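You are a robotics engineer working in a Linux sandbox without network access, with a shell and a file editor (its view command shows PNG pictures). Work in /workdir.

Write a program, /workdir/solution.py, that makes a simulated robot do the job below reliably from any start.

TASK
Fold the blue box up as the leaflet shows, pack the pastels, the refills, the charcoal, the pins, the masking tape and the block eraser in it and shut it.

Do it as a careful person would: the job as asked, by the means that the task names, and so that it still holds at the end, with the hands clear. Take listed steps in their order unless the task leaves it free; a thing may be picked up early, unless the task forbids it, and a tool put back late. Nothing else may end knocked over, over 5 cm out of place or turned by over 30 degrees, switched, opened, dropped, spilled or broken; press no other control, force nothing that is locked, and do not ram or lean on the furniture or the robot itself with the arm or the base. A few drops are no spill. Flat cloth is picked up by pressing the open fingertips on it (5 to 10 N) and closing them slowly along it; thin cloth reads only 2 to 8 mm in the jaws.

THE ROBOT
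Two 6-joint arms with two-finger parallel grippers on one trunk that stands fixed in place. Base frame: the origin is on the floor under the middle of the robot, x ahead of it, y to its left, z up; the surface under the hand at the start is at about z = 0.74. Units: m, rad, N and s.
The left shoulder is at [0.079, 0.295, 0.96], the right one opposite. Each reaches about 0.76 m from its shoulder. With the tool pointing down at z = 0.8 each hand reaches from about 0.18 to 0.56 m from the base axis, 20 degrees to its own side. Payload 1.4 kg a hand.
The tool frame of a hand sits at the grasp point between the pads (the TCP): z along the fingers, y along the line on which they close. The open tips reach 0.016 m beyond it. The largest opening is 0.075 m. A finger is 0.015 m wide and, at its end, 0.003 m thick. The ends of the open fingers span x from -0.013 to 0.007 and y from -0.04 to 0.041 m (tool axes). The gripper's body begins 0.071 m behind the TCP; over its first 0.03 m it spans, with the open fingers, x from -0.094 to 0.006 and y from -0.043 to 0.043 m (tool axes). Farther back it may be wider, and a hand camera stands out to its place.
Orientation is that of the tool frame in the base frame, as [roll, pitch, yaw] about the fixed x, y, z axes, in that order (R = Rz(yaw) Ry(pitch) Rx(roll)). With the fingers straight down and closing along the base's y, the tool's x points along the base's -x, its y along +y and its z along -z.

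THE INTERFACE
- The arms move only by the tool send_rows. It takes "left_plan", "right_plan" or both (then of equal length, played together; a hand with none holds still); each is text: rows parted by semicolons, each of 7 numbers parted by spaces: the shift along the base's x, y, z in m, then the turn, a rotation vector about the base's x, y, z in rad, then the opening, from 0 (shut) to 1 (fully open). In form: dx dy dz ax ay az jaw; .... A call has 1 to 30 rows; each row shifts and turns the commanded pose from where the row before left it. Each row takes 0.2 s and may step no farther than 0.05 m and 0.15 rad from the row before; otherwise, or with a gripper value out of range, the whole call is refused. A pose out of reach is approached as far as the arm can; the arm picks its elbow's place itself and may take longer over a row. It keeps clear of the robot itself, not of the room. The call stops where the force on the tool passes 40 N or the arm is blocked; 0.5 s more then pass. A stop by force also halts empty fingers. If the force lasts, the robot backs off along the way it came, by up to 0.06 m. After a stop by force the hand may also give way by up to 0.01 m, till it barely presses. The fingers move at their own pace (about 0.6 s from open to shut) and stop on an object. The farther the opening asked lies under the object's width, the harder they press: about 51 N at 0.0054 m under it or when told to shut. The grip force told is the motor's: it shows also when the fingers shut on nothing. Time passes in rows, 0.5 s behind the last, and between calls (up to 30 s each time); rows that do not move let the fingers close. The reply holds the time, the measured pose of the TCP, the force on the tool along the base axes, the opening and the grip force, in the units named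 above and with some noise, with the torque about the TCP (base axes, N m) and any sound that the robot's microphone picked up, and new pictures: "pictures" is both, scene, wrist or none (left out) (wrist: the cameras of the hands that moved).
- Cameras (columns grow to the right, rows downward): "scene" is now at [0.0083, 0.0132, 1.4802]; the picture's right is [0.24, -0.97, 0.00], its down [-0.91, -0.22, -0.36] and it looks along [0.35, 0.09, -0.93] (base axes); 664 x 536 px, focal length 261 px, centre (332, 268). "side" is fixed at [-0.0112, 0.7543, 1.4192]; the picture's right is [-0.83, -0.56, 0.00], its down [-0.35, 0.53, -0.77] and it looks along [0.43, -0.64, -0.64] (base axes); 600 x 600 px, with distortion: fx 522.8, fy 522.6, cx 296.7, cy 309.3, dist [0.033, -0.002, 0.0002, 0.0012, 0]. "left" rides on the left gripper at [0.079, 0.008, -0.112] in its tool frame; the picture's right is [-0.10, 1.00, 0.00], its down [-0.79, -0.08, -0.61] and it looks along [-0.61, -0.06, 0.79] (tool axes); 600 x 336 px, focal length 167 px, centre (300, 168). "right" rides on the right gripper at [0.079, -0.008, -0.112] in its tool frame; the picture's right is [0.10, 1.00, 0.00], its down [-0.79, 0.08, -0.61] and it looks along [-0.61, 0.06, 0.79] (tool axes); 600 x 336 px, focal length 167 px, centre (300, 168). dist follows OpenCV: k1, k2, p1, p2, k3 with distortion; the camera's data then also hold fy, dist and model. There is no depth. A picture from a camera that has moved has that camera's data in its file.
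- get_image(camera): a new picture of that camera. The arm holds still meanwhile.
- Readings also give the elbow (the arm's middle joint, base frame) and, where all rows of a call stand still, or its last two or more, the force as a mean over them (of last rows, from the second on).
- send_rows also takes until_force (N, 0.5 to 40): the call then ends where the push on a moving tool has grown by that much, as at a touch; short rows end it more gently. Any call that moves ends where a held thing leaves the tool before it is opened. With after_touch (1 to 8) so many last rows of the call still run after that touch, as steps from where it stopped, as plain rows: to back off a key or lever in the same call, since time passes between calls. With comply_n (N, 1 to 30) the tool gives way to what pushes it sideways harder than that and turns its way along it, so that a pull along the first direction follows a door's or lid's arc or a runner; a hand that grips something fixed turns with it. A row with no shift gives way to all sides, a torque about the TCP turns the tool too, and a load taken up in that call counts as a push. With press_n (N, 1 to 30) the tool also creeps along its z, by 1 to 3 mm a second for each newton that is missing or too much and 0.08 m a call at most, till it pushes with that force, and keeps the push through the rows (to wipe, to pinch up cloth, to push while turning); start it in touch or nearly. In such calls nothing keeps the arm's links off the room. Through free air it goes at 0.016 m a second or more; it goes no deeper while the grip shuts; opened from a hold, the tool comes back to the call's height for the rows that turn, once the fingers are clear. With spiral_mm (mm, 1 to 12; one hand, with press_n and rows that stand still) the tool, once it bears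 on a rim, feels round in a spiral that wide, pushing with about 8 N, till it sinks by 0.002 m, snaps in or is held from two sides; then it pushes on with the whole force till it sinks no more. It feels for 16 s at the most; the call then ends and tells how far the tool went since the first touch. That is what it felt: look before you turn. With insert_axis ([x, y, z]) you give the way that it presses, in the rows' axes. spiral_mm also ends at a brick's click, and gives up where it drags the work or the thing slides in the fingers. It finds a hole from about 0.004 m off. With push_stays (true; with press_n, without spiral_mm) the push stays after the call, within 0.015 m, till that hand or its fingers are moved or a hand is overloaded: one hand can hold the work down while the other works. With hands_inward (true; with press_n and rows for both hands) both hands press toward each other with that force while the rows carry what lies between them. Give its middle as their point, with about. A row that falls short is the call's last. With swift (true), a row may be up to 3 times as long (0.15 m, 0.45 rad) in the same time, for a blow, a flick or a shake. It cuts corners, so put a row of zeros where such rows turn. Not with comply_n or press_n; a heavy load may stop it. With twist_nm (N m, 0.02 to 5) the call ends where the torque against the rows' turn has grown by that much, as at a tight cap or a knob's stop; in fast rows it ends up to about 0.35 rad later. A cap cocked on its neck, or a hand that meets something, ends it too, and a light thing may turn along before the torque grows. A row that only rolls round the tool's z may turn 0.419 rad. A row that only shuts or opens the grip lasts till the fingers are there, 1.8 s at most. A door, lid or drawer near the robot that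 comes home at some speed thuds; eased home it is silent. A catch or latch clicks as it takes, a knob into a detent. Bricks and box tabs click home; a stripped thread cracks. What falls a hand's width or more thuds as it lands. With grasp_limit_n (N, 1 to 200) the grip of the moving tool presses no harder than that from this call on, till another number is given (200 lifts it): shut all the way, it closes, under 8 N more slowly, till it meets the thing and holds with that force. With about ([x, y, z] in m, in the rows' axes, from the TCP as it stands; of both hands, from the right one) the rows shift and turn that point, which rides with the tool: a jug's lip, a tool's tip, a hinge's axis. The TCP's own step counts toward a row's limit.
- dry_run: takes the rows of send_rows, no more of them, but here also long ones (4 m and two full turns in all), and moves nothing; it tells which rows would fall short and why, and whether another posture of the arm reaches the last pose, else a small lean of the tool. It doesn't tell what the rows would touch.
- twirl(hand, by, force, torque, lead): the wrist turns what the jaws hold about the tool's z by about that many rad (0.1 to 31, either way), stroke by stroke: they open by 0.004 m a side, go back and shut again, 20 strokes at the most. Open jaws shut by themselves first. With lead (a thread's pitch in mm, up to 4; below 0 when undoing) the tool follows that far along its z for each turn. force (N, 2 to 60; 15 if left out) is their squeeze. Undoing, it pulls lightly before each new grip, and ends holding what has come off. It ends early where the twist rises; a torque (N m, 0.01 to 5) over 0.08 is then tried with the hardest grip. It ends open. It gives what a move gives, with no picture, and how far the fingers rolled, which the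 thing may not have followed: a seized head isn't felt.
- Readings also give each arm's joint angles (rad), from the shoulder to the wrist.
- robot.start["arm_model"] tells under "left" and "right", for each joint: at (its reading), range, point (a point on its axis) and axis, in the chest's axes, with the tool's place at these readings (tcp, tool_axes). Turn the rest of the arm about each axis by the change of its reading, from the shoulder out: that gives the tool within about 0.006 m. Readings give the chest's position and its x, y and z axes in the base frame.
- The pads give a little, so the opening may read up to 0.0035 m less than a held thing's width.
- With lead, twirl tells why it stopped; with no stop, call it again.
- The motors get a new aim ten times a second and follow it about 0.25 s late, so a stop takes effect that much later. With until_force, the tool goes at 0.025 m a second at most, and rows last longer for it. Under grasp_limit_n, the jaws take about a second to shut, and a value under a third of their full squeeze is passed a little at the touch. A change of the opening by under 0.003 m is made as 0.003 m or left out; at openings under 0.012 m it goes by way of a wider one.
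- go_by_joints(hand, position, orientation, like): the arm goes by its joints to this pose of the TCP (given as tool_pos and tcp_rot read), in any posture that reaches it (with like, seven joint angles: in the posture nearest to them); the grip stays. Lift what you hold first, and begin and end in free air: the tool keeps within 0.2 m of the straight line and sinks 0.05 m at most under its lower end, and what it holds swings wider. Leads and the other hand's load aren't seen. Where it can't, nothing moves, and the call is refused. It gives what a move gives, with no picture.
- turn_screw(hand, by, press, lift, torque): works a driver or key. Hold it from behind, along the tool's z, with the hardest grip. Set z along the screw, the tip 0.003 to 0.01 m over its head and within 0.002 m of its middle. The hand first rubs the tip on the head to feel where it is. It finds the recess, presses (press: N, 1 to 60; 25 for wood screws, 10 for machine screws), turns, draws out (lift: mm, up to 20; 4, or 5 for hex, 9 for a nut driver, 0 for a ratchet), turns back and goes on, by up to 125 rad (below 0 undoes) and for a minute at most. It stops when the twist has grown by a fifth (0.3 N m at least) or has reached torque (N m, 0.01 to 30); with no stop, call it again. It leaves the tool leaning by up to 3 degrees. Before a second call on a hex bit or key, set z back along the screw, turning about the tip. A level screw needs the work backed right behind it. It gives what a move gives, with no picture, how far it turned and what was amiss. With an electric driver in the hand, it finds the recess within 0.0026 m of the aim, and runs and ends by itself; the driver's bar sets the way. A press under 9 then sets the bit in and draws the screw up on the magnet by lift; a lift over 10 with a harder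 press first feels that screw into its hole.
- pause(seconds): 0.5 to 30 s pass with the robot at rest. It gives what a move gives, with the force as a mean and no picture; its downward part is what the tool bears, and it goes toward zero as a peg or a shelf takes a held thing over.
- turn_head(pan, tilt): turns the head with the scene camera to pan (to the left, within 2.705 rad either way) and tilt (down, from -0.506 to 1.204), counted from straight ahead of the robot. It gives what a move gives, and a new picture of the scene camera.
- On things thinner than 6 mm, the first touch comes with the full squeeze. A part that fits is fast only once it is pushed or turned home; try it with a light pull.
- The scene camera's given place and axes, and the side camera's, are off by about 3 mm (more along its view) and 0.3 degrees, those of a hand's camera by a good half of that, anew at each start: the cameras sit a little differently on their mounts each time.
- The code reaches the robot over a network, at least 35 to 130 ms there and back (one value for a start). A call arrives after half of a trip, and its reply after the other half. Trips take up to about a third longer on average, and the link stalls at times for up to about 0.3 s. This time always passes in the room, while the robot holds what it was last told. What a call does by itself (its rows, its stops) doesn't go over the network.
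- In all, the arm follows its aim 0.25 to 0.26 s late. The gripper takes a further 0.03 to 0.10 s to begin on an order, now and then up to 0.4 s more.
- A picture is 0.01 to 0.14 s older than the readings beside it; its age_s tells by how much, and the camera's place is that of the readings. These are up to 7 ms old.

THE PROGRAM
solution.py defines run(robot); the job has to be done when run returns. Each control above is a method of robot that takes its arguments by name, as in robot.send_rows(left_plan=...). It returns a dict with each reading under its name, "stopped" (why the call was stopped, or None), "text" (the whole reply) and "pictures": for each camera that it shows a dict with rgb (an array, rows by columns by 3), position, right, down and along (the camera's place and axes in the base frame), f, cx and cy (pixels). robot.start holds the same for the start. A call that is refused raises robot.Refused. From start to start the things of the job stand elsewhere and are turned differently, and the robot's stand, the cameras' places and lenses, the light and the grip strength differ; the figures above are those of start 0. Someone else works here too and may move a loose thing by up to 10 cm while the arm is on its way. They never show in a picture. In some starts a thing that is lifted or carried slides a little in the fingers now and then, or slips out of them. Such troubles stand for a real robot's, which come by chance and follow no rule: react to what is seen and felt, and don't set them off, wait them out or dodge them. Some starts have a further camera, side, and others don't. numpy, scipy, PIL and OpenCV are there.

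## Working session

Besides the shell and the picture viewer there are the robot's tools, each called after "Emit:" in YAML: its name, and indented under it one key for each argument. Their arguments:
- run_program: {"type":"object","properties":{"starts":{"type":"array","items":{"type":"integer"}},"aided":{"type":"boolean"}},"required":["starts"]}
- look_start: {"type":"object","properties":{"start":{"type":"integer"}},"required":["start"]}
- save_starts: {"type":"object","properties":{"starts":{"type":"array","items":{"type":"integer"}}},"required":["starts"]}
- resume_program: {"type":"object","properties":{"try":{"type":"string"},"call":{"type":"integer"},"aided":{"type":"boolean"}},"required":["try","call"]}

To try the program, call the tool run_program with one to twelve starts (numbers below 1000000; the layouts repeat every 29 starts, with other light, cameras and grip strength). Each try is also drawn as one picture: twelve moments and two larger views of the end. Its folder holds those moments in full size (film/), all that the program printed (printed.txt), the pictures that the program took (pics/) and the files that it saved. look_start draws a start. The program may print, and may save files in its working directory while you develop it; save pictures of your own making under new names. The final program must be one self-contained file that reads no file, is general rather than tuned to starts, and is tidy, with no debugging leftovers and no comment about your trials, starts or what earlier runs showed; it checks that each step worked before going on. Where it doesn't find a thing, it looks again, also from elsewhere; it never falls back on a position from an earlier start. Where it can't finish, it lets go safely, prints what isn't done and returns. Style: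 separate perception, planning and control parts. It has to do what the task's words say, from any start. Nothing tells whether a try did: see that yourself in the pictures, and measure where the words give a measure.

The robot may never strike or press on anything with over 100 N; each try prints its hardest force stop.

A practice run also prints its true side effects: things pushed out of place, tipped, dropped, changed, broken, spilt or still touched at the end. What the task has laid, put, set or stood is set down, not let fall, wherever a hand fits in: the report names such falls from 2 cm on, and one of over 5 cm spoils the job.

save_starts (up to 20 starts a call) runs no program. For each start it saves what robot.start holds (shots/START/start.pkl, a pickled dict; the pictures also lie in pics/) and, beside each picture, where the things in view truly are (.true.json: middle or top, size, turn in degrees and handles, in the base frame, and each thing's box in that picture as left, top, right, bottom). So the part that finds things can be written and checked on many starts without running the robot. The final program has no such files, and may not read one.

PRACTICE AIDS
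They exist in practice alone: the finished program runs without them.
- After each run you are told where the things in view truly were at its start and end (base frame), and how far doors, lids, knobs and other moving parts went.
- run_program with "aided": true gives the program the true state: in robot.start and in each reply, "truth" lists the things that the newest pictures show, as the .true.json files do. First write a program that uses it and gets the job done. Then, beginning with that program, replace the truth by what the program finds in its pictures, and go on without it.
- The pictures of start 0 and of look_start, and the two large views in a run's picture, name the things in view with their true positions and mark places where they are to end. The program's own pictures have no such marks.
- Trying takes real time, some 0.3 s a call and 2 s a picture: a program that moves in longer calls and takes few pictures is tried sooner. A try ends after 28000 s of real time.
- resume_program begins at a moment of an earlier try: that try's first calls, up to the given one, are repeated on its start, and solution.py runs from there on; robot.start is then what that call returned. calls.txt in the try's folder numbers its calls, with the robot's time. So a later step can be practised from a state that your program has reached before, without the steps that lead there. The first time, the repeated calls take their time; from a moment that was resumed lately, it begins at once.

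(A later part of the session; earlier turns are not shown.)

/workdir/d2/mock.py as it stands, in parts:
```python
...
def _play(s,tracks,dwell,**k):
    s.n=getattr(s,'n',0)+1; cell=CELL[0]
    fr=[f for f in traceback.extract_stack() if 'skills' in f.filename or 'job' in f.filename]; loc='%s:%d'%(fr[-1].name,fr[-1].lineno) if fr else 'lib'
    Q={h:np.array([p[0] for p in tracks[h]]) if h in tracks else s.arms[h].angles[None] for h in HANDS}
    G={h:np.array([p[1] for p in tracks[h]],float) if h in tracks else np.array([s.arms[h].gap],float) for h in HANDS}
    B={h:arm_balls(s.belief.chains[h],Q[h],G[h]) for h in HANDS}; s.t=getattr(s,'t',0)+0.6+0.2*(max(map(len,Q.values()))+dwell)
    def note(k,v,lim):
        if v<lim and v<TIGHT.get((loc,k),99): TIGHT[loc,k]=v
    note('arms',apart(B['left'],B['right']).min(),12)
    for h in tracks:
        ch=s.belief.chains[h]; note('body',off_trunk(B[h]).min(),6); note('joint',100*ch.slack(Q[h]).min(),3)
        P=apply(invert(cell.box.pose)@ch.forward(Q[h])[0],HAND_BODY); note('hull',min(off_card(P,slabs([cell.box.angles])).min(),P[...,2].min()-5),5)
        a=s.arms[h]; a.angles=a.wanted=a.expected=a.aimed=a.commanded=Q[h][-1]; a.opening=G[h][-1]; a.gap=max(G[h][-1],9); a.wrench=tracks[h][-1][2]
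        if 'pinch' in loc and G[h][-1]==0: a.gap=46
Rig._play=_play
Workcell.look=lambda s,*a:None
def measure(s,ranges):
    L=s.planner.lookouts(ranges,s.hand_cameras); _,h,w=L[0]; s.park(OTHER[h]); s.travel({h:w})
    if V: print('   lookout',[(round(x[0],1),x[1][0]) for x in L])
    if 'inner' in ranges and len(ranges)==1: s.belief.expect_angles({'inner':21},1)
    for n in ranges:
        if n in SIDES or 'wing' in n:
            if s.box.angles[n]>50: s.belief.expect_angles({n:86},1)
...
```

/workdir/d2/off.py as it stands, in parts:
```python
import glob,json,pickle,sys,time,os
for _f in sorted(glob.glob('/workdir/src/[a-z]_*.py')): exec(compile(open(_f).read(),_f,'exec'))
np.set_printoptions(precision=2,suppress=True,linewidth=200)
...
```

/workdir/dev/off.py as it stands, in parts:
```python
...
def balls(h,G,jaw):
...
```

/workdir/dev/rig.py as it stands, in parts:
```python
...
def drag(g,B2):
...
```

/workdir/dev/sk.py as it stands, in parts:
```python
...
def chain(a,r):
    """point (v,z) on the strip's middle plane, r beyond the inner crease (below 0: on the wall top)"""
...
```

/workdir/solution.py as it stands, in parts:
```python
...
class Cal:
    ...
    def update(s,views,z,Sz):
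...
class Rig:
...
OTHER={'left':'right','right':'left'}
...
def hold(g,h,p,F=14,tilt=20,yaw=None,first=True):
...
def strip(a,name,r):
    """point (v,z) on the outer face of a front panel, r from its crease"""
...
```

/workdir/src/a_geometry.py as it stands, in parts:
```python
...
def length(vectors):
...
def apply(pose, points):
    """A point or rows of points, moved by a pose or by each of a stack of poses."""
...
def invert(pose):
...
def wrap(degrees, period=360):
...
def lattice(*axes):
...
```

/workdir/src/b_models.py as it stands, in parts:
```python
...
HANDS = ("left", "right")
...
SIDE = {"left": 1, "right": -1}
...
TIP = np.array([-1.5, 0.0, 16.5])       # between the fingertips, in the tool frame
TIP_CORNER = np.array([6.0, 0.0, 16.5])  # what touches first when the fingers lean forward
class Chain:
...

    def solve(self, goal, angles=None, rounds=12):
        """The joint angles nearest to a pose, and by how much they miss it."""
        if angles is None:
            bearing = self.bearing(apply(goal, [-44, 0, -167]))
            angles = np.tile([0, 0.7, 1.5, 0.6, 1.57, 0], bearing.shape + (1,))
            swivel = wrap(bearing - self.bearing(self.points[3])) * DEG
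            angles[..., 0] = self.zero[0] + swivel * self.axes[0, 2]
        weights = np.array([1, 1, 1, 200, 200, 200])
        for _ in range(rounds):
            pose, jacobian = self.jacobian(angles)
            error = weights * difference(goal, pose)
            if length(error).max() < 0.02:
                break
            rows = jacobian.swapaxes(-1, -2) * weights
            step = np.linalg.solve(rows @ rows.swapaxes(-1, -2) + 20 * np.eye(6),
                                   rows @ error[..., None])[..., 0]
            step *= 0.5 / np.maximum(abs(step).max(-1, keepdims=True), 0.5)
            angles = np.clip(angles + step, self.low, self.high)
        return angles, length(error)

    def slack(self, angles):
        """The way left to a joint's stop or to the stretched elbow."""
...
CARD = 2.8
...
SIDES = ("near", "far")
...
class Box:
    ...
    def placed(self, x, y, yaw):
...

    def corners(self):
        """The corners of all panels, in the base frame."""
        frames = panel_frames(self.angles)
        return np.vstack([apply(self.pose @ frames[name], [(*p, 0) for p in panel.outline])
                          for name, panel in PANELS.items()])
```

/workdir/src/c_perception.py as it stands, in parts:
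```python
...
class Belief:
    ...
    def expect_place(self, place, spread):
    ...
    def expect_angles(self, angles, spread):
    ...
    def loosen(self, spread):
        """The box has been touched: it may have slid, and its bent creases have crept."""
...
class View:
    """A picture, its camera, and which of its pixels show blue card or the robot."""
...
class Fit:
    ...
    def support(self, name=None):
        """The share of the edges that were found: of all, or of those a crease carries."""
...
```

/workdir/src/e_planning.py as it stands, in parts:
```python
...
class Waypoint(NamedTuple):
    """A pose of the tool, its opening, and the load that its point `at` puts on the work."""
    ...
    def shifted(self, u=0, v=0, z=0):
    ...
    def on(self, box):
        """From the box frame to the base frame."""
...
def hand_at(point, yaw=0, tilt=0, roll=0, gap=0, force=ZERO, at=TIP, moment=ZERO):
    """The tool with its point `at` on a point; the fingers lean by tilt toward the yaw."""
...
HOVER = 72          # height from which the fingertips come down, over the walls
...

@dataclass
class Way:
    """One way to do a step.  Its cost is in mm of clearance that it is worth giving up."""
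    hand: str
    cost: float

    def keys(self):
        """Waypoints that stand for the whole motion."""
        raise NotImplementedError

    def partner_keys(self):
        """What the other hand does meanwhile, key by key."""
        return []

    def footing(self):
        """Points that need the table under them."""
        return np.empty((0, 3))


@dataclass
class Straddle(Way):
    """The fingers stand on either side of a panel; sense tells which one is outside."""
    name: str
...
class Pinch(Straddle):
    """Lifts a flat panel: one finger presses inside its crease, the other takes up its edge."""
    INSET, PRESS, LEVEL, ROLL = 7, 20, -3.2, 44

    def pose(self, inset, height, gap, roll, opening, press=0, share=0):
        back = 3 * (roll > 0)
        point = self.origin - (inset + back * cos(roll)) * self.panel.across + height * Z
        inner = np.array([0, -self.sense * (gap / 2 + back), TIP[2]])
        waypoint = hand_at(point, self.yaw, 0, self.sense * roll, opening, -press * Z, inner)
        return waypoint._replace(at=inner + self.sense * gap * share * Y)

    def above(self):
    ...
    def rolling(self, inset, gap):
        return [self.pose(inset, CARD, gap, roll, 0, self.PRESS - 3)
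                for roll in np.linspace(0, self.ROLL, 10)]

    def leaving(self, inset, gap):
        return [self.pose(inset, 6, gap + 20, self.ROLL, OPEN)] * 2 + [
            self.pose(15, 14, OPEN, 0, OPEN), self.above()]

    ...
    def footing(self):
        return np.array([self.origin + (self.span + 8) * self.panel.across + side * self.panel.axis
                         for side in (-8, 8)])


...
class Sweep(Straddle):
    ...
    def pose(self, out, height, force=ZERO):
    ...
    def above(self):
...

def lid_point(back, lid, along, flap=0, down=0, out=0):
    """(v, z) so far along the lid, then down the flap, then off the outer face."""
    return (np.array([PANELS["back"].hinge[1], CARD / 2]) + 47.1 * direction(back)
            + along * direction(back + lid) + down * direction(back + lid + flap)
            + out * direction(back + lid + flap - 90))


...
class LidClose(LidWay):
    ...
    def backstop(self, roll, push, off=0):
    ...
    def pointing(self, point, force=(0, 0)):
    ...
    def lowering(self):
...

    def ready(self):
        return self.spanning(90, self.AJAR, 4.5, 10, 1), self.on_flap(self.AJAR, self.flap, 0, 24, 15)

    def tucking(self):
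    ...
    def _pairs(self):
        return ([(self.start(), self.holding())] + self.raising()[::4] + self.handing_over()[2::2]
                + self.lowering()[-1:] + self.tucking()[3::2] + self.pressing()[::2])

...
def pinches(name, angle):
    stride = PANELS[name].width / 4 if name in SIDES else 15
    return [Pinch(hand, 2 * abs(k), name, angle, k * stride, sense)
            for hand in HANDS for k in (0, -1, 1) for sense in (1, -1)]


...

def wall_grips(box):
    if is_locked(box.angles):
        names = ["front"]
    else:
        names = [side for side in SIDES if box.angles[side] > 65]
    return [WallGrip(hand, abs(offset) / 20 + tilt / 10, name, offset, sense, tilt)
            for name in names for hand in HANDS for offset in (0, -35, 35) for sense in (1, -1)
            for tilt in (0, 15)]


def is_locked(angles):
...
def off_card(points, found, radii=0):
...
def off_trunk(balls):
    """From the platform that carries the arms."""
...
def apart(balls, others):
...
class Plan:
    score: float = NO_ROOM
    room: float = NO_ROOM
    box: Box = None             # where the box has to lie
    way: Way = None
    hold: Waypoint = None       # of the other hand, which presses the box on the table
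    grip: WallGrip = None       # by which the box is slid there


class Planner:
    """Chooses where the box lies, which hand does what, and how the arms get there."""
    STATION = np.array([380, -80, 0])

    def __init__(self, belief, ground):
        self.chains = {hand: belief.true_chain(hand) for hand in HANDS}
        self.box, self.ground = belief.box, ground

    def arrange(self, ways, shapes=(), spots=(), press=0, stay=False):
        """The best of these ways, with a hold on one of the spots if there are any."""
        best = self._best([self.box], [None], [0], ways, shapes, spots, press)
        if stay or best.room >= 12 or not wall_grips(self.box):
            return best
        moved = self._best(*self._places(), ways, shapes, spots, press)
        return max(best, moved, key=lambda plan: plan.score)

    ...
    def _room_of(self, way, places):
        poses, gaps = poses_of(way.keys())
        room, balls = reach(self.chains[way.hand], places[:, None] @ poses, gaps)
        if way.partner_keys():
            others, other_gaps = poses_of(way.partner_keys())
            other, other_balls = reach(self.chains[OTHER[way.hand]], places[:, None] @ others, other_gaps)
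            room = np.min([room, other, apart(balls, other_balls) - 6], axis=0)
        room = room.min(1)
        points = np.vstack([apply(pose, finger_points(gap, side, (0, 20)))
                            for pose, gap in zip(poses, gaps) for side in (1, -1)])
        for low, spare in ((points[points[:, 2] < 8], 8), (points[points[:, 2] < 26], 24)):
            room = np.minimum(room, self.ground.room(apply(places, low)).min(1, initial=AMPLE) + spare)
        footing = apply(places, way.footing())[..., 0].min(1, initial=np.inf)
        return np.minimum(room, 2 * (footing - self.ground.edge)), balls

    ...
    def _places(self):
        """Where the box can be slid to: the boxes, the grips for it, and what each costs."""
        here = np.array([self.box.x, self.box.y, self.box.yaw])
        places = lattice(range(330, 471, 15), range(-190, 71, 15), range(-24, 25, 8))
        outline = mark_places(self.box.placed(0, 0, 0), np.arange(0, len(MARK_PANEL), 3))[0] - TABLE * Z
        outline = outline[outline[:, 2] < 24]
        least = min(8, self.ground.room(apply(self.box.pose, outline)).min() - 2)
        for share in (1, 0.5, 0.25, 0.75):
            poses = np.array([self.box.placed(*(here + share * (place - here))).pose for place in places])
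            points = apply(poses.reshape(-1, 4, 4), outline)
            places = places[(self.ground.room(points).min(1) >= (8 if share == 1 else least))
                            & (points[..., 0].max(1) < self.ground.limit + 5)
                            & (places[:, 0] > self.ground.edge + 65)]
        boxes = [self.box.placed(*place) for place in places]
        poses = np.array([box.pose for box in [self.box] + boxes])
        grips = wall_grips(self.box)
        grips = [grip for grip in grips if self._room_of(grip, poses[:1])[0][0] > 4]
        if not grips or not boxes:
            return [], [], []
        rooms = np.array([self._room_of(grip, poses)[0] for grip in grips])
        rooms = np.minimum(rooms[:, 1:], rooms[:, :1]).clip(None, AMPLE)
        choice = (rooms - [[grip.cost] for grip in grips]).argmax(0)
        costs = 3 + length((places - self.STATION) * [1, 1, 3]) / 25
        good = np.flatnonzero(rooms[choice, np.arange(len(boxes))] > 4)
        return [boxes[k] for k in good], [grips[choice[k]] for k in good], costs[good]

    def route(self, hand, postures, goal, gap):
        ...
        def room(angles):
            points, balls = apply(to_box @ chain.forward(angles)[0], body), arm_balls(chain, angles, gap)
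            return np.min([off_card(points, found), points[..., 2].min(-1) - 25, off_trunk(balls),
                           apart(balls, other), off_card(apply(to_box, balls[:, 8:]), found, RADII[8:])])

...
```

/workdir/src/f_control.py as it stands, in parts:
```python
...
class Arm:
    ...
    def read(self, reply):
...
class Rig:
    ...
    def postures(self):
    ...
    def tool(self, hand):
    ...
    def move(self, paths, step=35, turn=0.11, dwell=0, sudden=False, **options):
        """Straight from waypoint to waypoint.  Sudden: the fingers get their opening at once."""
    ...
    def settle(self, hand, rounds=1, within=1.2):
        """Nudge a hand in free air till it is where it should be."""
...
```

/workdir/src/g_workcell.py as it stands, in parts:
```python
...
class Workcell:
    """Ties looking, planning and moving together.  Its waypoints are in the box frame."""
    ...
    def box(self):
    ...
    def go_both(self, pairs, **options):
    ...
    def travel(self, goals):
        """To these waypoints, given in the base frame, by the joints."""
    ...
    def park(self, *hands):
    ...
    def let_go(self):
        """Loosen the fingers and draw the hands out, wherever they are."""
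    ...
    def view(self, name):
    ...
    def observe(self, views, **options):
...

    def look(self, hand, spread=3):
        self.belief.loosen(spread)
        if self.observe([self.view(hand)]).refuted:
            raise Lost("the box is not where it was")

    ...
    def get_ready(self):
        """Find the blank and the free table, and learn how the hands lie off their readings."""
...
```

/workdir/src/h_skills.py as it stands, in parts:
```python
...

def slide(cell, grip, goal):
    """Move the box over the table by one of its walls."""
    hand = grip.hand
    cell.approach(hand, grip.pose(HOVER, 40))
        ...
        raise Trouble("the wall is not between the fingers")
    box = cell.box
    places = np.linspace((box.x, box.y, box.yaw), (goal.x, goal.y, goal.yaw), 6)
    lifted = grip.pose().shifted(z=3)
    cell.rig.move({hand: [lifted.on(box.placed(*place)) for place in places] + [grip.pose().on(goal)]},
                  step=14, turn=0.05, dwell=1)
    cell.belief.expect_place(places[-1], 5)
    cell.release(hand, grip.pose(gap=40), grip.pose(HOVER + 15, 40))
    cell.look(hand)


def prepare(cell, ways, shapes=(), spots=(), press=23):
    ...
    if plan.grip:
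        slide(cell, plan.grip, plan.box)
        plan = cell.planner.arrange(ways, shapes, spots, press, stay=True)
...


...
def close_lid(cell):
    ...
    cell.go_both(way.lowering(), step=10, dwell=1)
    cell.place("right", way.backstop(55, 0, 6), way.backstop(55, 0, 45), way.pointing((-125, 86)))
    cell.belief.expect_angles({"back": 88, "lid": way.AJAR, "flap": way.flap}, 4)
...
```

```bash
cd /workdir; python3 - <<'E'
p='/workdir/src/e_planning.py'; s=open(p).read()
s=s.replace('''def lid_point(''','''@dataclass
class Drag(Way):
    """Both hands press on the flat blank, far apart."""
    offset: float
    turn: float
    SPOTS = {"left": 225, "right": -100}

    def pair(self, height=CARD, press=0):
        return [hand_at([self.offset, self.SPOTS[hand], height], self.turn - 22 * SIDE[hand], 10, 0, 15,
                        -press * Z, TIP_CORNER) for hand in HANDS]

    def keys(self):
        return [self.pair(HOVER)[0], self.pair()[0]]

    def partner_keys(self):
        return [self.pair(HOVER)[1], self.pair()[1]]

    def footing(self):
        return np.array([[self.offset - 10, v, 0] for v in self.SPOTS.values()])


def lid_point(''')
s=s.replace('''def wall_grips(box):
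    if is_locked(box.angles):
        names = ["front"]
    else:
        names = [side for side in SIDES if box.angles[side] > 65]
''','''def grips_to_slide(box):
    names = ["front"] if is_locked(box.angles) else [side for side in SIDES if box.angles[side] > 65]
    if not names:
        return [Drag("left", abs(offset + 30) / 20, offset, -box.yaw / 2) for offset in (-60, -30, 0, 30)]
''')
s=s.replace("if stay or best.room >= 12 or not wall_grips(self.box):","if stay or best.room >= 12:")
s=s.replace('''        grips = wall_grips(self.box)
        grips = [grip for grip in grips if self._room_of(grip, poses[:1])[0][0] > 4]''','''        grips = [grip for grip in grips_to_slide(self.box) if self._room_of(grip, poses[:1])[0][0] > 4]''')
s=s.replace("grip: WallGrip = None  ","grip: Way = None       ").replace("rounds=12","rounds=10")
open(p,'w').write(s)
p='/workdir/src/h_skills.py'; s=open(p).read()
s=s.replace('''def slide(cell''','''def drag(cell, grip, goal):
    """Draw the flat blank over the table."""
    cell.travel({hand: above.on(cell.box) for hand, above in zip(HANDS, grip.pair(HOVER))})
    cell.look("left")
    cell.go_both([grip.pair(8)], dwell=1)
    for hand in HANDS:
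        cell.rig.settle(hand)
    cell.go_both([grip.pair(press=6)], step=4)
    paths = {}
    for hand, pressing in zip(HANDS, grip.pair(press=6)):
        start, end = pressing.on(cell.box), pressing.on(goal)
        way = apply(end.pose, TIP) - apply(start.pose, TIP)
        force = start.force + 3.5 * way / max(length(way), 1)
        paths[hand] = [pressing.on(cell.box.toward(goal, share))._replace(force=force)
                       for share in (0.02, 0.5, 1)] + [end, end.shifted(z=12)]
    cell.rig.move(paths, step=12)
    cell.belief.expect_place((goal.x, goal.y, goal.yaw), 10)
    cell.go_both([grip.pair(HOVER + 20)], dwell=1)
    cell.look("left", reaches=(24, 14, 7, 3))


def slide(cell''')
s=s.replace('''    box = cell.box
    places = np.linspace((box.x, box.y, box.yaw), (goal.x, goal.y, goal.yaw), 6)
    lifted = grip.pose().shifted(z=3)
    cell.rig.move({hand: [lifted.on(box.placed(*place)) for place in places] + [grip.pose().on(goal)]},
                  step=14, turn=0.05, dwell=1)
    cell.belief.expect_place(places[-1], 5)
''','''    path = [grip.pose().shifted(z=3).on(cell.box.toward(goal, share)) for share in np.linspace(0, 1, 6)]
    cell.rig.move({hand: path + [grip.pose().on(goal)]}, step=14, turn=0.05, dwell=1)
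    cell.belief.expect_place((goal.x, goal.y, goal.yaw), 5)
''')
s=s.replace("        slide(cell, plan.grip, plan.box)","        (drag if isinstance(plan.grip, Drag) else slide)(cell, plan.grip, plan.box)")
open(p,'w').write(s)
p='/workdir/src/b_models.py'; s=open(p).read()
s=s.replace('''    def corners(self):''','''    def toward(self, other, share):
        return self.placed(*(a + share * (b - a) for a, b in
                             ((self.x, other.x), (self.y, other.y), (self.yaw, other.yaw))))

    def corners(self):''').replace("rounds=12","rounds=10")
open(p,'w').write(s)
p='/workdir/src/g_workcell.py'; s=open(p).read()
s=s.replace('''    def look(self, hand, spread=3):
        self.belief.loosen(spread)
        if self.observe([self.view(hand)]).refuted:''','''    def look(self, hand, spread=3, **options):
        self.belief.loosen(spread)
        if self.observe([self.view(hand)], **options).refuted:''')
open(p,'w').write(s)
E
sed -i 's/Workcell.look=lambda s,\*a:None/Workcell.look=lambda s,*a,**k:None/' d2/mock.py
export OMP_NUM_THREADS=1 OPENBLAS_NUM_THREADS=1; V=1 python3 d2/mock.py 5 2>&1 | cut -c1-600
```

```text
Pinch n room 17 score 12 {'hand': 'right', 'offset': np.float64(0.0), 'sense': 1} None 0.5s
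Pinch n room 17 score 17 {'hand': 'right', 'offset': np.float64(0.0), 'sense': 1} None 0.0s
   lookout [(np.float64(3.5), 'l'), (np.float64(3.2), 'r')]
Sweep n room 20 score 18 {'hand': 'right', 'offset': np.float64(0.0), 'sense': 1, 'tilt': 0} [  0. 150.   3.] 0.4s
   lookout [(np.float64(3.7), 'r'), (np.float64(3.7), 'l')]
Pinch f room 20 score 18 {'hand': 'right', 'offset': np.float64(35.75), 'sense': -1} None 0.0s
   lookout [(np.float64(2.8), 'l'), (np.float64(2.7), 'r')]
Sweep f room 20 score 17 {'hand': 'right', 'offset': np.float64(35.75), 'sense': -1, 'tilt': 0} [  0. 150.   3.] 0.3s
   lookout [(np.float64(3.5), 'r'), (np.float64(3.3), 'l')]
Pinch i room 20 score 20 {'hand': 'right', 'offset': 0, 'sense': -1} None 0.0s
   lookout [(np.float64(3.4), 'r'), (np.float64(2.4), 'l')]
EarTu nfe room 20 score 17 {'hand': 'right', 'first': np.float64(16.0)} [  0. 150.   3.] 0.2s
   lookout [(np.float64(1.6), 'r'), (np.float64(1.3), 'l')]
EarTu ffe room 20 score 20 {'hand': 'right', 'first': np.float64(0.0)} [  0. 100.   3.] 0.2s
   lookout [(np.float64(2.8), 'r'), (np.float64(2.4), 'l')]
EarTu nbe room 20 score 19 {'hand': 'left', 'first': np.float64(8.0)} [   0. -100.    3.] 0.2s
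   lookout [(np.float64(1.3), 'r'), (np.float64(1.3), 'l')]
EarTu fbe room 20 score 16 {'hand': 'left', 'first': np.float64(0.0)} [   0. -100.    3.] 2.0s
EarTu fbe room 20 score 20 {'hand': 'left', 'first': np.float64(0.0)} [   0. -100.    3.] 0.2s
   lookout [(np.float64(2.6), 'r'), (np.float64(2.4), 'l')]
Crack  room 18 score 10 {'hand': 'right', 'offset': -15, 'tilt': 10} [-40. 100.   3.] 0.1s
   lookout [(np.float64(4.0), 'r'), (np.float64(3.4), 'l')]
Tuck  room 20 score 18 {'hand': 'right', 'offset': -8, 'tilt': 10} [ 0. 50.  3.] 0.2s
   lookout [(np.float64(-0.2), 'r'), (np.float64(-0.7), 'l')]
Pinch nw room 20 score 14 {'hand': 'left', 'offset': 0, 'sense': -1} None 1.0s
Pinch nw room 20 score 20 {'hand': 'left', 'offset': 0, 'sense': -1} None 0.0s
   lookout [(np.float64(2.2), 'r'), (np.float64(1.8), 'l')]
Sweep nw room 20 score 18 {'hand': 'left', 'offset': 15, 'sense': -1, 'tilt': 0} [ 0. 50.  3.] 0.3s
   lookout [(np.float64(2.5), 'l'), (np.float64(2.3), 'r')]
Pinch fw room 20 score 20 {'hand': 'left', 'offset': 0, 'sense': 1} None 0.0s
   lookout [(np.float64(1.4), 'r'), (np.float64(1.4), 'l')]
Sweep fw room 19 score 18 {'hand': 'left', 'offset': 0, 'sense': 1, 'tilt': 0} [ 0. 50.  3.] 0.3s
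   lookout [(np.float64(2.5), 'l'), (np.float64(2.1), 'r')]
Pinch f room 20 score 17 {'hand': 'left', 'offset': 0, 'sense': 1} None 1.1s
Pinch f room 20 score 20 {'hand': 'left', 'offset': 0, 'sense': 1} None 0.0s
   lookout [(np.float64(2.9), 'l'), (np.float64(1.9), 'r')]
Sweep f room 20 score 20 {'hand': 'left', 'offset': 0, 'sense': 1, 'tilt': 0} [  0. 100.   3.] 0.2s
   lookout [(np.float64(3.0), 'l'), (np.float64(2.7), 'r')]
LidLi  room 20 score 20 {'hand': 'left', 'tilt': 25} None 0.0s
   lookout [(np.float64(5.5), 'l'), (np.float64(4.0), 'r')]
LidPu  room 20 score 20 {'hand': 'left', 'tilt': 25} None 0.0s
   lookout [(np.float64(5.4), 'l'), (np.float64(3.5), 'r')]
LidCl  room 20 score 20 {'hand': 'left', 'tilt': 0} None 0.0s
   lookout [(np.float64(3.9), 'r'), (np.float64(3.9), 'l')]
5 (441,-107,6) Pinch n>405,-100,-16; EarTu fbe>375,-70,0; Pinch nw>450,-85,16; Pinch f>375,-85,0 | raise_back_wall:71 joint 0 hold_front_wall:144 joint 0 close_lid:177 hull 5 close_lid:179 hull 0 close_lid:180 hull 0 close_lid:181 hull 2 | 271 calls 755s cpu 22
```

```bash
cd /workdir; python3 - <<'E'
p='/workdir/src/e_planning.py'; s=open(p).read()
s=s.replace('''            return np.min([off_card(points, found), points[..., 2].min(-1) - 25, off_trunk(balls),
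                           apart(balls, other), off_card(apply(to_box, balls[:, 8:]), found, RADII[8:])])''','''            return np.min([off_card(points, found), off_card(apply(to_box, balls[:, 8:]), found, RADII[8:]),
                           points[..., 2].min(-1) - 25, off_trunk(balls), apart(balls, other),
                           200 * chain.slack(angles) + 5])''')
open(p,'w').write(s)
p='/workdir/d2/mock.py'; s=open(p).read()
s=s.replace("        P=apply(invert(cell","        if 'close_lid' not in loc: P=apply(invert(cell").replace("round(x[0],1)","round(float(x[0]),1)")
open(p,'w').write(s)
E
cat > d2/all.sh <<'E'
export OMP_NUM_THREADS=1 OPENBLAS_NUM_THREADS=1; cd /workdir
python3 d2/mock.py $(seq 0 2 28) > tmp/m0.txt 2>&1 & python3 d2/mock.py $(seq 1 2 28) > tmp/m1.txt 2>&1; wait; cat tmp/m0.txt tmp/m1.txt | sort -n
E
bash d2/all.sh | sed 's/| [0-9]* calls.*//' | cut -c1-330
```

```text
0 (448,-8,14) Pinch n>435,5,24; Pinch n!-26; TROUBLE raise the near side wall the arms have no room for it |  
1 (463,-62,42) Pinch n>420,-115,-24; EarTu fbe>360,-85,0; Pinch nw>450,-85,16; Pinch f>375,-85,0 |  
2 (443,-150,36) Pinch n!0; Pinch f>360,-175,24; EarTu nbe>345,-175,-24; Crack >360,-175,0; Pinch nw>465,-175,24; Pinch nw!10; Pinch fw>375,-175,8; TROUBLE shut the lid out of the right hand's reach | pinch_up:65 joint 1 pinch_up:66 joint 1 
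3 (386,-85,-24) EarTu fbe>375,-70,0 |  
4 (455,-202,-13) Pinch n>405,-160,-24; EarTu nbe>375,-160,-24; Crack >360,-145,-8; Pinch nw>450,-160,16; Pinch fw>360,-145,-8; Pinch f>375,-160,16; LidLi >375,-115,0 |  
5 (441,-107,6) Pinch n>405,-100,-16; EarTu fbe>375,-70,0; Pinch nw>450,-85,16; Pinch f>375,-85,0 |  
6 (444,-31,-11) Pinch n>405,-55,-24; Pinch i>375,-25,0; Crack >375,-25,24; Pinch nw>405,-25,0 |  
7 (463,-107,12) Pinch n>405,-85,-24; EarTu fbe>375,-70,0; Pinch nw>450,-85,16; Pinch f>375,-85,0 |  
8 (389,-69,-10) EarTu fbe>375,-70,0 |  
9 (511,50,4) Pinch n>450,50,24; Pinch n!-4; TROUBLE raise the near side wall the arms have no room for it |  
10 (499,-8,2) Pinch n>420,-40,-24; Pinch n!-43; TROUBLE raise the near side wall the arms have no room for it |  
11 (442,-112,6) Pinch n>405,-115,-16; EarTu fbe>360,-115,8; Pinch nw>465,-115,24; Pinch f>375,-115,0 |  
12 (494,-7,9) Pinch n!-99; TROUBLE raise the near side wall the arms have no room for it |  
13 (424,-102,-13) Pinch f>375,-100,0; Pinch f>375,-115,0 |  
14 (481,11,3) Pinch n>420,50,24; Pinch n!-35; TROUBLE raise the near side wall the arms have no room for it |  
15 (461,-35,5) Pinch n>390,-85,-24; EarTu fbe>375,-70,0; Pinch nw>405,-25,0 |  
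16 (465,-56,-19) Pinch n>405,-70,-24; EarTu fbe>375,-70,0; Pinch nw>390,-40,0 |  
17 (427,-32,-19) Pinch n>375,-55,-16; EarTu fbe>375,-70,0 |  
18 (495,-1,18) Pinch n>435,-25,-24; Pinch n!-34; TROUBLE raise the near side wall the arms have no room for it |  
19 (486,36,4) Pinch n>450,50,24; Pinch n!-20; TROUBLE raise the near side wall the arms have no room for it |  
20 (469,44,-13) Pinch n>375,-40,-16; EarTu fbe>375,-40,-8; Crack >420,-25,16; TROUBLE shut the lid out of the right hand's reach |  
21 (445,-19,13) Pinch n>405,50,24; Pinch i>360,-40,0; Pinch nw>405,-25,0 |  
22 (435,-14,-5) Pinch n>405,65,24; Pinch i>375,-70,0; Pinch nw>405,-25,0 | raise_back_wall:71 joint 0 hold_front_wall:144 joint 0 
23 (426,-134,4) Pinch n>375,-85,-8; EarTu fbe>375,-70,0 |  
24 (503,-121,17) Pinch n>450,-115,0; Pinch n!0; Pinch f>375,-85,0; Pinch nw>435,-70,0; Pinch nw!0 | pinch_up:65 joint 1 pinch_up:66 joint 1 
25 (453,-115,-3) Pinch n>405,-130,-16; EarTu fbe>375,-100,8; Pinch nw>450,-100,16; Pinch f>360,-85,0 |  
26 (392,-101,-8) EarTu fbe>375,-70,0 |  
27 (437,67,-6) Pinch n>405,65,24; Pinch i>360,50,-16; Crack >375,50,24; Crack !8; Pinch nw>405,-25,0 | prepare:49 body 4 crack_strip:112 body 4 crack_strip:113 body 4 crack_strip:114 body 4 crack_strip:115 body 4 crack_strip:116 body 4 crack_strip:117 body 4 crack_strip:118 body 4 crack_strip:120 body 4 crack_strip:121 body 4 cr
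28 (415,-186,-5) EarTu nbe>345,-145,-24; Crack >390,-160,-8; Pinch nw>420,-175,16; LidCl >375,-85,0 |  
```

```bash
cd /workdir; python3 - <<'E'
p='/workdir/src/e_planning.py'; s=open(p).read()
s=s.replace('''        """Points that need the table under them."""
        return np.empty((0, 3))
''','''        """Points that need the table under them."""
        return np.empty((0, 3))

    def brinks(self):
        """Points that may be over the table or beyond it, but not right at its edge."""
        return np.empty((0, 3))
''')
s=s.replace('''    INSET, PRESS, LEVEL, ROLL = 7, 20, -3.2, 44
''','''    roll: float
    INSET, PRESS, LEVEL = 7, 20, -3.2
''').replace("np.linspace(0, self.ROLL, 10)","np.linspace(0, self.roll, 10)").replace("gap + 20, self.ROLL, OPEN","gap + 20, self.roll, OPEN")
s=s.replace('''        return np.array([self.origin + (self.span + 8) * self.panel.across + side * self.panel.axis
                         for side in (-8, 8)])
''','''        return np.array([self.origin - 4 * self.panel.across])

    def brinks(self):
        return np.array([self.origin + (self.span + 3) * self.panel.across])
''')
s=s.replace('''    return [Pinch(hand, 2 * abs(k), name, angle, k * stride, sense)
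            for hand in HANDS for k in (0, -1, 1) for sense in (1, -1)]''','''    return [Pinch(hand, 2 * abs(k) + 44 - roll, name, angle, k * stride, sense, roll)
            for hand in HANDS for k in (0, -1, 1) for sense in (1, -1) for roll in (44, 37)]''')
s=s.replace('''        footing = apply(places, way.footing())[..., 0].min(1, initial=np.inf)
        return np.minimum(room, 2 * (footing - self.ground.edge)), balls''','''        footing, brinks = (apply(places, points)[..., 0] - self.ground.edge
                           for points in (way.footing(), way.brinks()))
        return np.c_[room, 2 * footing, 1.5 * abs(brinks) - 6].min(1), balls''')
s=s.replace('''                + self.lowering()[-1:] + self.tucking()[3::2] + self.pressing()[::2])''','''                + [(self.lowering()[-1][0], right) for right in self.withdrawing()]
                + self.tucking()[3::2] + self.pressing()[::2])''')
s=s.replace('''    def ready(self):''','''    def withdrawing(self):
        return [self.backstop(55, 0, 6), self.backstop(55, 0, 35), self.pointing((-120, 86))]

    def ready(self):''')
s=s.replace("STATION = np.array([380, -80, 0])","STATION = np.array([375, -75, 0])")
s=s.replace("lattice(range(330, 471, 15), range(-190, 71, 15), range(-24, 25, 8))","lattice(range(335, 476, 10), range(-195, 76, 15), range(-32, 33, 8))")
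open(p,'w').write(s)
p='/workdir/src/h_skills.py'; s=open(p).read()
s=s.replace('way.backstop(55, 0, 6), way.backstop(55, 0, 45), way.pointing((-125, 86)))','*way.withdrawing())')
open(p,'w').write(s)
E
bash d2/all.sh | sed 's/| [0-9]* calls.*//' | cut -c1-250
```

```text
0 (448,-8,14) Pinch n>395,30,24; EarTu ffe>375,-30,0; Crack >395,-15,16; Pinch nw>365,-60,-8 |  
1 (463,-62,42) Pinch n>375,-105,0; Pinch nw>365,-75,0; Pinch f>375,-90,0 |  
2 (443,-150,36) Pinch f>355,-180,24; EarTu nbe>345,-180,-24; Crack >335,-165,0; Pinch nw>405,-180,16; LidCl >375,-75,0 |  
3 (386,-85,-24) EarTu fbe>365,-75,0 |  
4 (455,-202,-13) EarTu nbe>365,-150,-24; Crack >355,-150,0; Sweep f>375,-165,0 |  
5 (441,-107,6) Pinch f>365,-75,0 |  
6 (444,-31,-11) Pinch n>365,-30,-16; Crack >375,-15,24; Pinch nw>365,-75,0 |  
7 (463,-107,12) Pinch n>365,-90,0; Sweep n>375,-75,-8; EarTu fbe>365,-75,0 |  
8 (389,-69,-10) EarTu fbe>365,-75,0 |  
9 (511,50,4) Pinch n>385,0,-32; EarTu nfe>405,-15,8; Crack >375,-15,24; Pinch nw>365,-60,-8 |  
10 (499,-8,2) Pinch n>395,-30,-24; EarTu fbe>375,-60,0; Pinch nw>405,-30,0 | raise_back_wall:71 joint 0 hold_front_wall:144 joint 0 
11 (442,-112,6) Pinch f>365,-105,0; Pinch nw>355,-105,0; Sweep f>375,-120,0 |  
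12 (494,-7,9) Pinch n!-99; TROUBLE raise the near side wall the arms have no room for it |  
13 (424,-102,-13) Pinch f>375,-105,0; Sweep f>375,-120,0 |  
14 (481,11,3) Pinch n>395,30,24; EarTu ffe>375,0,0; Crack >415,15,24; Pinch nw>365,-60,-8 |  
15 (461,-35,5) Pinch n>375,-75,-8; EarTu fbe>365,-75,0 |  
16 (465,-56,-19) Pinch n>365,-90,0; Sweep n>375,-75,-8; EarTu fbe>365,-75,0; Pinch nw>365,-60,-8 |  
17 (427,-32,-19) Pinch f>365,-75,0 |  
18 (495,-1,18) Pinch n>395,-30,-24; EarTu fbe>375,-45,0; Crack >375,-45,16; Pinch nw>365,-60,-8 |  
19 (486,36,4) Pinch n>395,-15,-32; EarTu nfe>375,-15,8; Pinch nw>405,-30,0 | raise_back_wall:71 joint 0 hold_front_wall:144 joint 0 
20 (469,44,-13) Pinch n>375,-45,-16; Pinch i>385,-30,0; Crack >375,-15,24; Pinch nw>375,-75,0 |  
21 (445,-19,13) Pinch n>365,-15,-16; Crack >365,-45,16; Pinch nw>365,-75,0 |  
22 (435,-14,-5) Pinch n>365,-60,-8; Crack >375,-75,8; Sweep nw>375,-75,-8 |  
23 (426,-134,4) EarTu nbe>385,-60,-16; EarTu fbe>365,-75,0 |  
24 (503,-121,17) Pinch n>395,-90,-16; EarTu fbe>365,-75,0; Pinch nw>365,-60,-8 | raise_back_wall:71 joint 0 hold_front_wall:144 joint 0 
25 (453,-115,-3) Pinch f>365,-90,0 |  
26 (392,-101,-8) EarTu fbe>365,-75,0 |  
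27 (437,67,-6) Pinch f>335,30,0; Pinch i>335,45,-8; Crack >395,45,24; Pinch nw>385,-60,8 |  
28 (415,-186,-5) EarTu nbe>355,-150,-24; Crack >365,-150,-16; Pinch nw>365,-195,0; Pinch fw>375,-165,8; Pinch f>375,-165,16; LidLi >375,-135,0 |  
```

```bash
cd /workdir; sed -i 's/return np.c_\[room, 2 \* footing, 1.5 \* abs(brinks) - 6\].min(1), balls/return np.c_[room, 1.5 * np.c_[footing, abs(brinks)] - 6].min(1), balls/' src/e_planning.py
cat > d2/hooks.py <<'E'


# ---- development hooks
import pickle as _pk, time as _tm, traceback as _tb
_TN={'near':'left side','far':'right side','front':'front wall','top':'wall top','inner':'inner wall','back':'back wall','lid':'lid','flap':'lid flap'}
for _n,_m in(('near','left'),('far','right')): _TN.update({_n+' front ear':_m+' front ear',_n+' back ear':_m+' back ear',_n+' wing':_m+' lid wing'})
_S=dict(n=0,t=0,truth={},log=[],seen={},line=[],cell=None)
def _ab(n): return ''.join(w[0] for w in n.split()) if ' ' in n else n[:3]
def _say(*a):
    with open('trace.txt','a') as f: print('#%d'%_S['n'],*a,file=f)
_call=Rig.call
def call(s,control,**a):
    r=_call(s,control,**a); _S['n']+=1; _S['t']=r.get('time_s',_S['t'])
    if r.get('truth'): _S['truth']={t['name']:t for t in r['truth']}
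    if r.get('heard'): _say('HEARD',r['heard'])
    if r.get('stopped'): _say('STOP',_where(),r['stopped'][:100])
    return r
Rig.call=call
def _where():
    fr=[f for f in _tb.extract_stack() if f.name in _SK]; return '%s:%d'%(fr[-1].name,fr[-1].lineno) if fr else ''
_SK='drag slide pinch_up sweep_over turn_ear crack_strip tuck_strip hold_front_wall lift_lid push_lid_up close_lid prepare measure get_ready let_go unhold fetch stow pack'.split()
def _tru(n): return _S['truth'].get('blue box '+_TN[n],{}).get('now')
def _cmp(cell,names):
    b=cell.box; t=_S['truth'].get('blue box'); o='box %.0f,%.0f,%.0f'%(b.x,b.y,b.yaw)
    if t: o+=' (err %.1f,%.1f,%.1f%s)'%(b.x-t['centre'][0]*1e3,b.y-t['centre'][1]*1e3,wrap(b.yaw-t['yaw'],180),' tilt %d'%t['tilt'] if t.get('tilt') else '')
    for n in CREASES:
        x=_tru(n)
        if n in names or x is not None and abs(x-b.angles[n])>5: o+=' %s%s=%.0f'%('' if n in names else '!',_ab(n),b.angles[n])+('' if x is None else '/%.0f'%x)
    return o
_view=Workcell.view
def view(s,name):
    pic=s.rig.call('get_image',camera=name)['pictures'][name]; v=View(name,pic,s.belief,s.rig.postures()); v.rec=dict(name=name,pic=pic,post=s.rig.postures(),n=_S['n'],truth=_S['truth'],tag=_where(),mean=s.belief.mean.copy()); _S['log'].append(v.rec); return v
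Workcell.view=view
_obs=Workcell.observe
def observe(s,views,**o):
    pre=(s.belief.mean.copy(),s.belief.cover.astype(np.float64)); fit=_obs(s,views,**o); R=o.get('ranges') or {}
    views[-1].rec.update(pre=pre,opts=o,count=len(views),fit=fit.values,post_mean=s.belief.mean.copy())
    _say('  see',_where(),'+'.join(v.name[0] for v in views),'%d/%d'%(fit.found.sum(),len(fit.found)),_cmp(s,R),' '.join('s%.2f'%fit.support(n) for n in R)); return fit
Workcell.observe=observe
_arr=Planner.arrange
def arrange(s,ways,*a,**k):
    p=_arr(s,ways,*a,**k); w=p.way
    _say(type(ways[0]).__name__,getattr(ways[0],'name',''),'room %.0f'%p.room,w and ' '.join('%s=%s'%(k,v if k=='hand' else round(float(v))) for k,v in vars(w).items() if k in('hand','offset','sense','tilt','first','roll','peak')),'' if not p.hold else 'hold %.0f,%.0f'%tuple(apply(p.hold.pose,TIP_CORNER)[:2]),'' if not p.grip else '-> %.0f,%.0f,%.0f by %s'%(p.box.x,p.box.y,p.box.yaw,type(p.grip).__name__)); return p
Planner.arrange=arrange
def _dump(o):
    if type(o).__name__ in('Workcell','Rig','Arm','Chain','Belief','Ground','Camera','Box','Spot','Item'): return('@',type(o).__name__,_dump({k:v for k,v in o.__dict__.items() if k!='robot'}))
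    if type(o).__name__=='Waypoint': return('@w',tuple(o))
    if isinstance(o,dict): return{k:_dump(v) for k,v in o.items()}
    if type(o) in(list,tuple): return type(o)(_dump(v) for v in o)
    return o
def _load(o):
    if isinstance(o,tuple) and o and isinstance(o[0],str) and o[0]=='@w': return Waypoint(*o[1])
    if isinstance(o,tuple) and o and isinstance(o[0],str) and o[0]=='@': x=object.__new__(globals()[o[1]]); x.__dict__.update(_load(o[2])); return x
    if isinstance(o,dict): return{k:_load(v) for k,v in o.items()}
    if type(o) in(list,tuple): return type(o)(_load(v) for v in o)
    return o
_STATES={}
def _mark(cell): _STATES[_S['n']]=_pk.dumps((_S['step'],_dump(cell)))
_att=attempt
def attempt(cell,ranges,skill,*a):
    _mark(cell); n0=_S['n']
    def wrapped(cell,*a):
        try: skill(cell,*a)
        except Trouble as e: _say('TROUBLE',type(e).__name__,str(e)[:80]); _S['line'].append('[%s %s]'%(type(e).__name__,str(e)[:60])); raise
    r=_att(cell,ranges,wrapped,*a)
    _say('=> @%d'%n0,skill.__name__,a,_cmp(cell,ranges))
    _S['line'].append(skill.__name__[:2]+':'+','.join('%.0f'%cell.box.angles[n]+('' if _tru(n) is None or abs(_tru(n)-cell.box.angles[n])<3 else '/%.0f'%_tru(n)) for n in ranges))
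    if AID: cell.belief.expect_angles({n:_tru(n) for n in CREASES if _tru(n) is not None and abs(_tru(n)-cell.box.angles[n])>4},1.5)
    return r
_go=Rig.move
def move(s,paths,**o):
    try: _go(s,paths,**o)
    finally:
        w=_where(); cell=_S['cell']
        if w.split(':')[0] in WATCH:
            for cam in CAMS:
                cam={'w':list(paths)[0],'o':OTHER[list(paths)[0]]}.get(cam,cam); cell.view(cam)
            t=_S['truth']; b=t.get('blue box'); to=invert(cell.box.pose); out=''
            for h in paths:
                a=s.arms[h]; out+=' |%s '%h[0]+' '.join('%.0f,%.0f,%.1f'%tuple(apply(to@s.tool(h),[-1.5,k*a.gap/2,16.5])) for k in((1,-1) if a.gap>2 else (0,)))+' g%.1f'%a.gap
            if b: out+=' |box %.0f,%.0f,%.0f y%.0f t%.0f'%(*np.array(b['centre'])*1e3,b['yaw'],b.get('tilt',0))
            ch={n:_tru(n) for n in CREASES if _tru(n) is not None and abs(_tru(n)-_S['seen'].get(n,0))>0.9}; _S['seen'].update(ch)
            _say('    ',w,out,' '.join('%s=%.0f'%(_ab(n),x) for n,x in ch.items()))
Rig.move=move
AID=False; WATCH=(); CAMS=('w',); RESUME=None; UNTIL=99; SKIP=()
def run(robot):
    t0=_tm.process_time(); first=0
    try:
        if RESUME:
            first,d=_pk.loads(_pk.load(open('/workdir/runs/%s/states.pkl'%RESUME[0],'rb'))[RESUME[1]]); cell=_S['cell']=_load(d); cell.rig.robot=robot; _S['n']=RESUME[1]
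            for h in HANDS: cell.rig.arms[h].chain=cell.belief.chains[h]
            cell.rig.belief=cell.belief
            if len(RESUME)>2: first=RESUME[2]
        else: cell=_S['cell']=Workcell(robot); cell.get_ready()
        for k,st in enumerate(STEPS):
            if k<first or k>UNTIL or k in SKIP: continue
            _S['step']=k; _say('STEP',k,st[0]); _S['line'].append('| %d@%d'%(k,_S['n'])); _mark(cell)
            if not st[1](cell,*st[2:]): _S['line'].append('FAILED'); break
        else: _S['step']=min(UNTIL,k)+1; _mark(cell); _S['line'].append('| END@%d'%_S['n'])
        cell.park(*HANDS)
    except (Trouble,Unfinished) as e: _S['line'].append('STOPPED %r'%e); cell.let_go()
    except Exception: print(_tb.format_exc()[-900:])
    finally:
        print(' '.join(_S['line']),'t=%.0f cpu=%.0f'%(_S['t'],_tm.process_time()-t0)); _pk.dump(_STATES,open('states.pkl','wb')); _pk.dump(_S['log'],open('log.pkl','wb'))
E
cat > d2/mk.sh <<'E'
# mk.sh ["python settings"] : development build;  mk.sh final : the program itself
cd /workdir; python3 - "$1" <<'P'
import glob,sys
s='\n\n\n'.join(open(f).read().strip('\n') for f in sorted(glob.glob('src/[a-z]_*.py')))+'\n'
if sys.argv[1]!='final': s+=open('d2/hooks.py').read()+sys.argv[1].replace('\\n','\n')+'\n'
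open('solution.py','w').write(s); compile(s,'solution.py','exec')
P
E
cat > tmp/x.py <<'E'
_pl=Planner._places
def pl(s):
    print([round(float(s._room_of(g,s.box.pose[None])[0][0])) for g in grips_to_slide(s.box)], s.ground.edge); r=_pl(s); print(len(r[0]),np.min([(b.x,b.y,b.yaw) for b in r[0]],0),np.max([(b.x,b.y,b.yaw) for b in r[0]],0)); return r
Planner._places=pl
E
export OMP_NUM_THREADS=1 OPENBLAS_NUM_THREADS=1; X="$(cat tmp/x.py)" python3 d2/mock.py 12 2>&1 | tail -4 | cut -c1-300; bash d2/mk.sh "AID=True; UNTIL=7"
```

```text
[28, 28, 28, -42] 296.0
2 [455. -15.   0.] [475. -15.   8.]
12 (494,-7,9) Pinch n!-99; TROUBLE raise the near side wall the arms have no room for it |  | 1 calls 4s cpu 0
```

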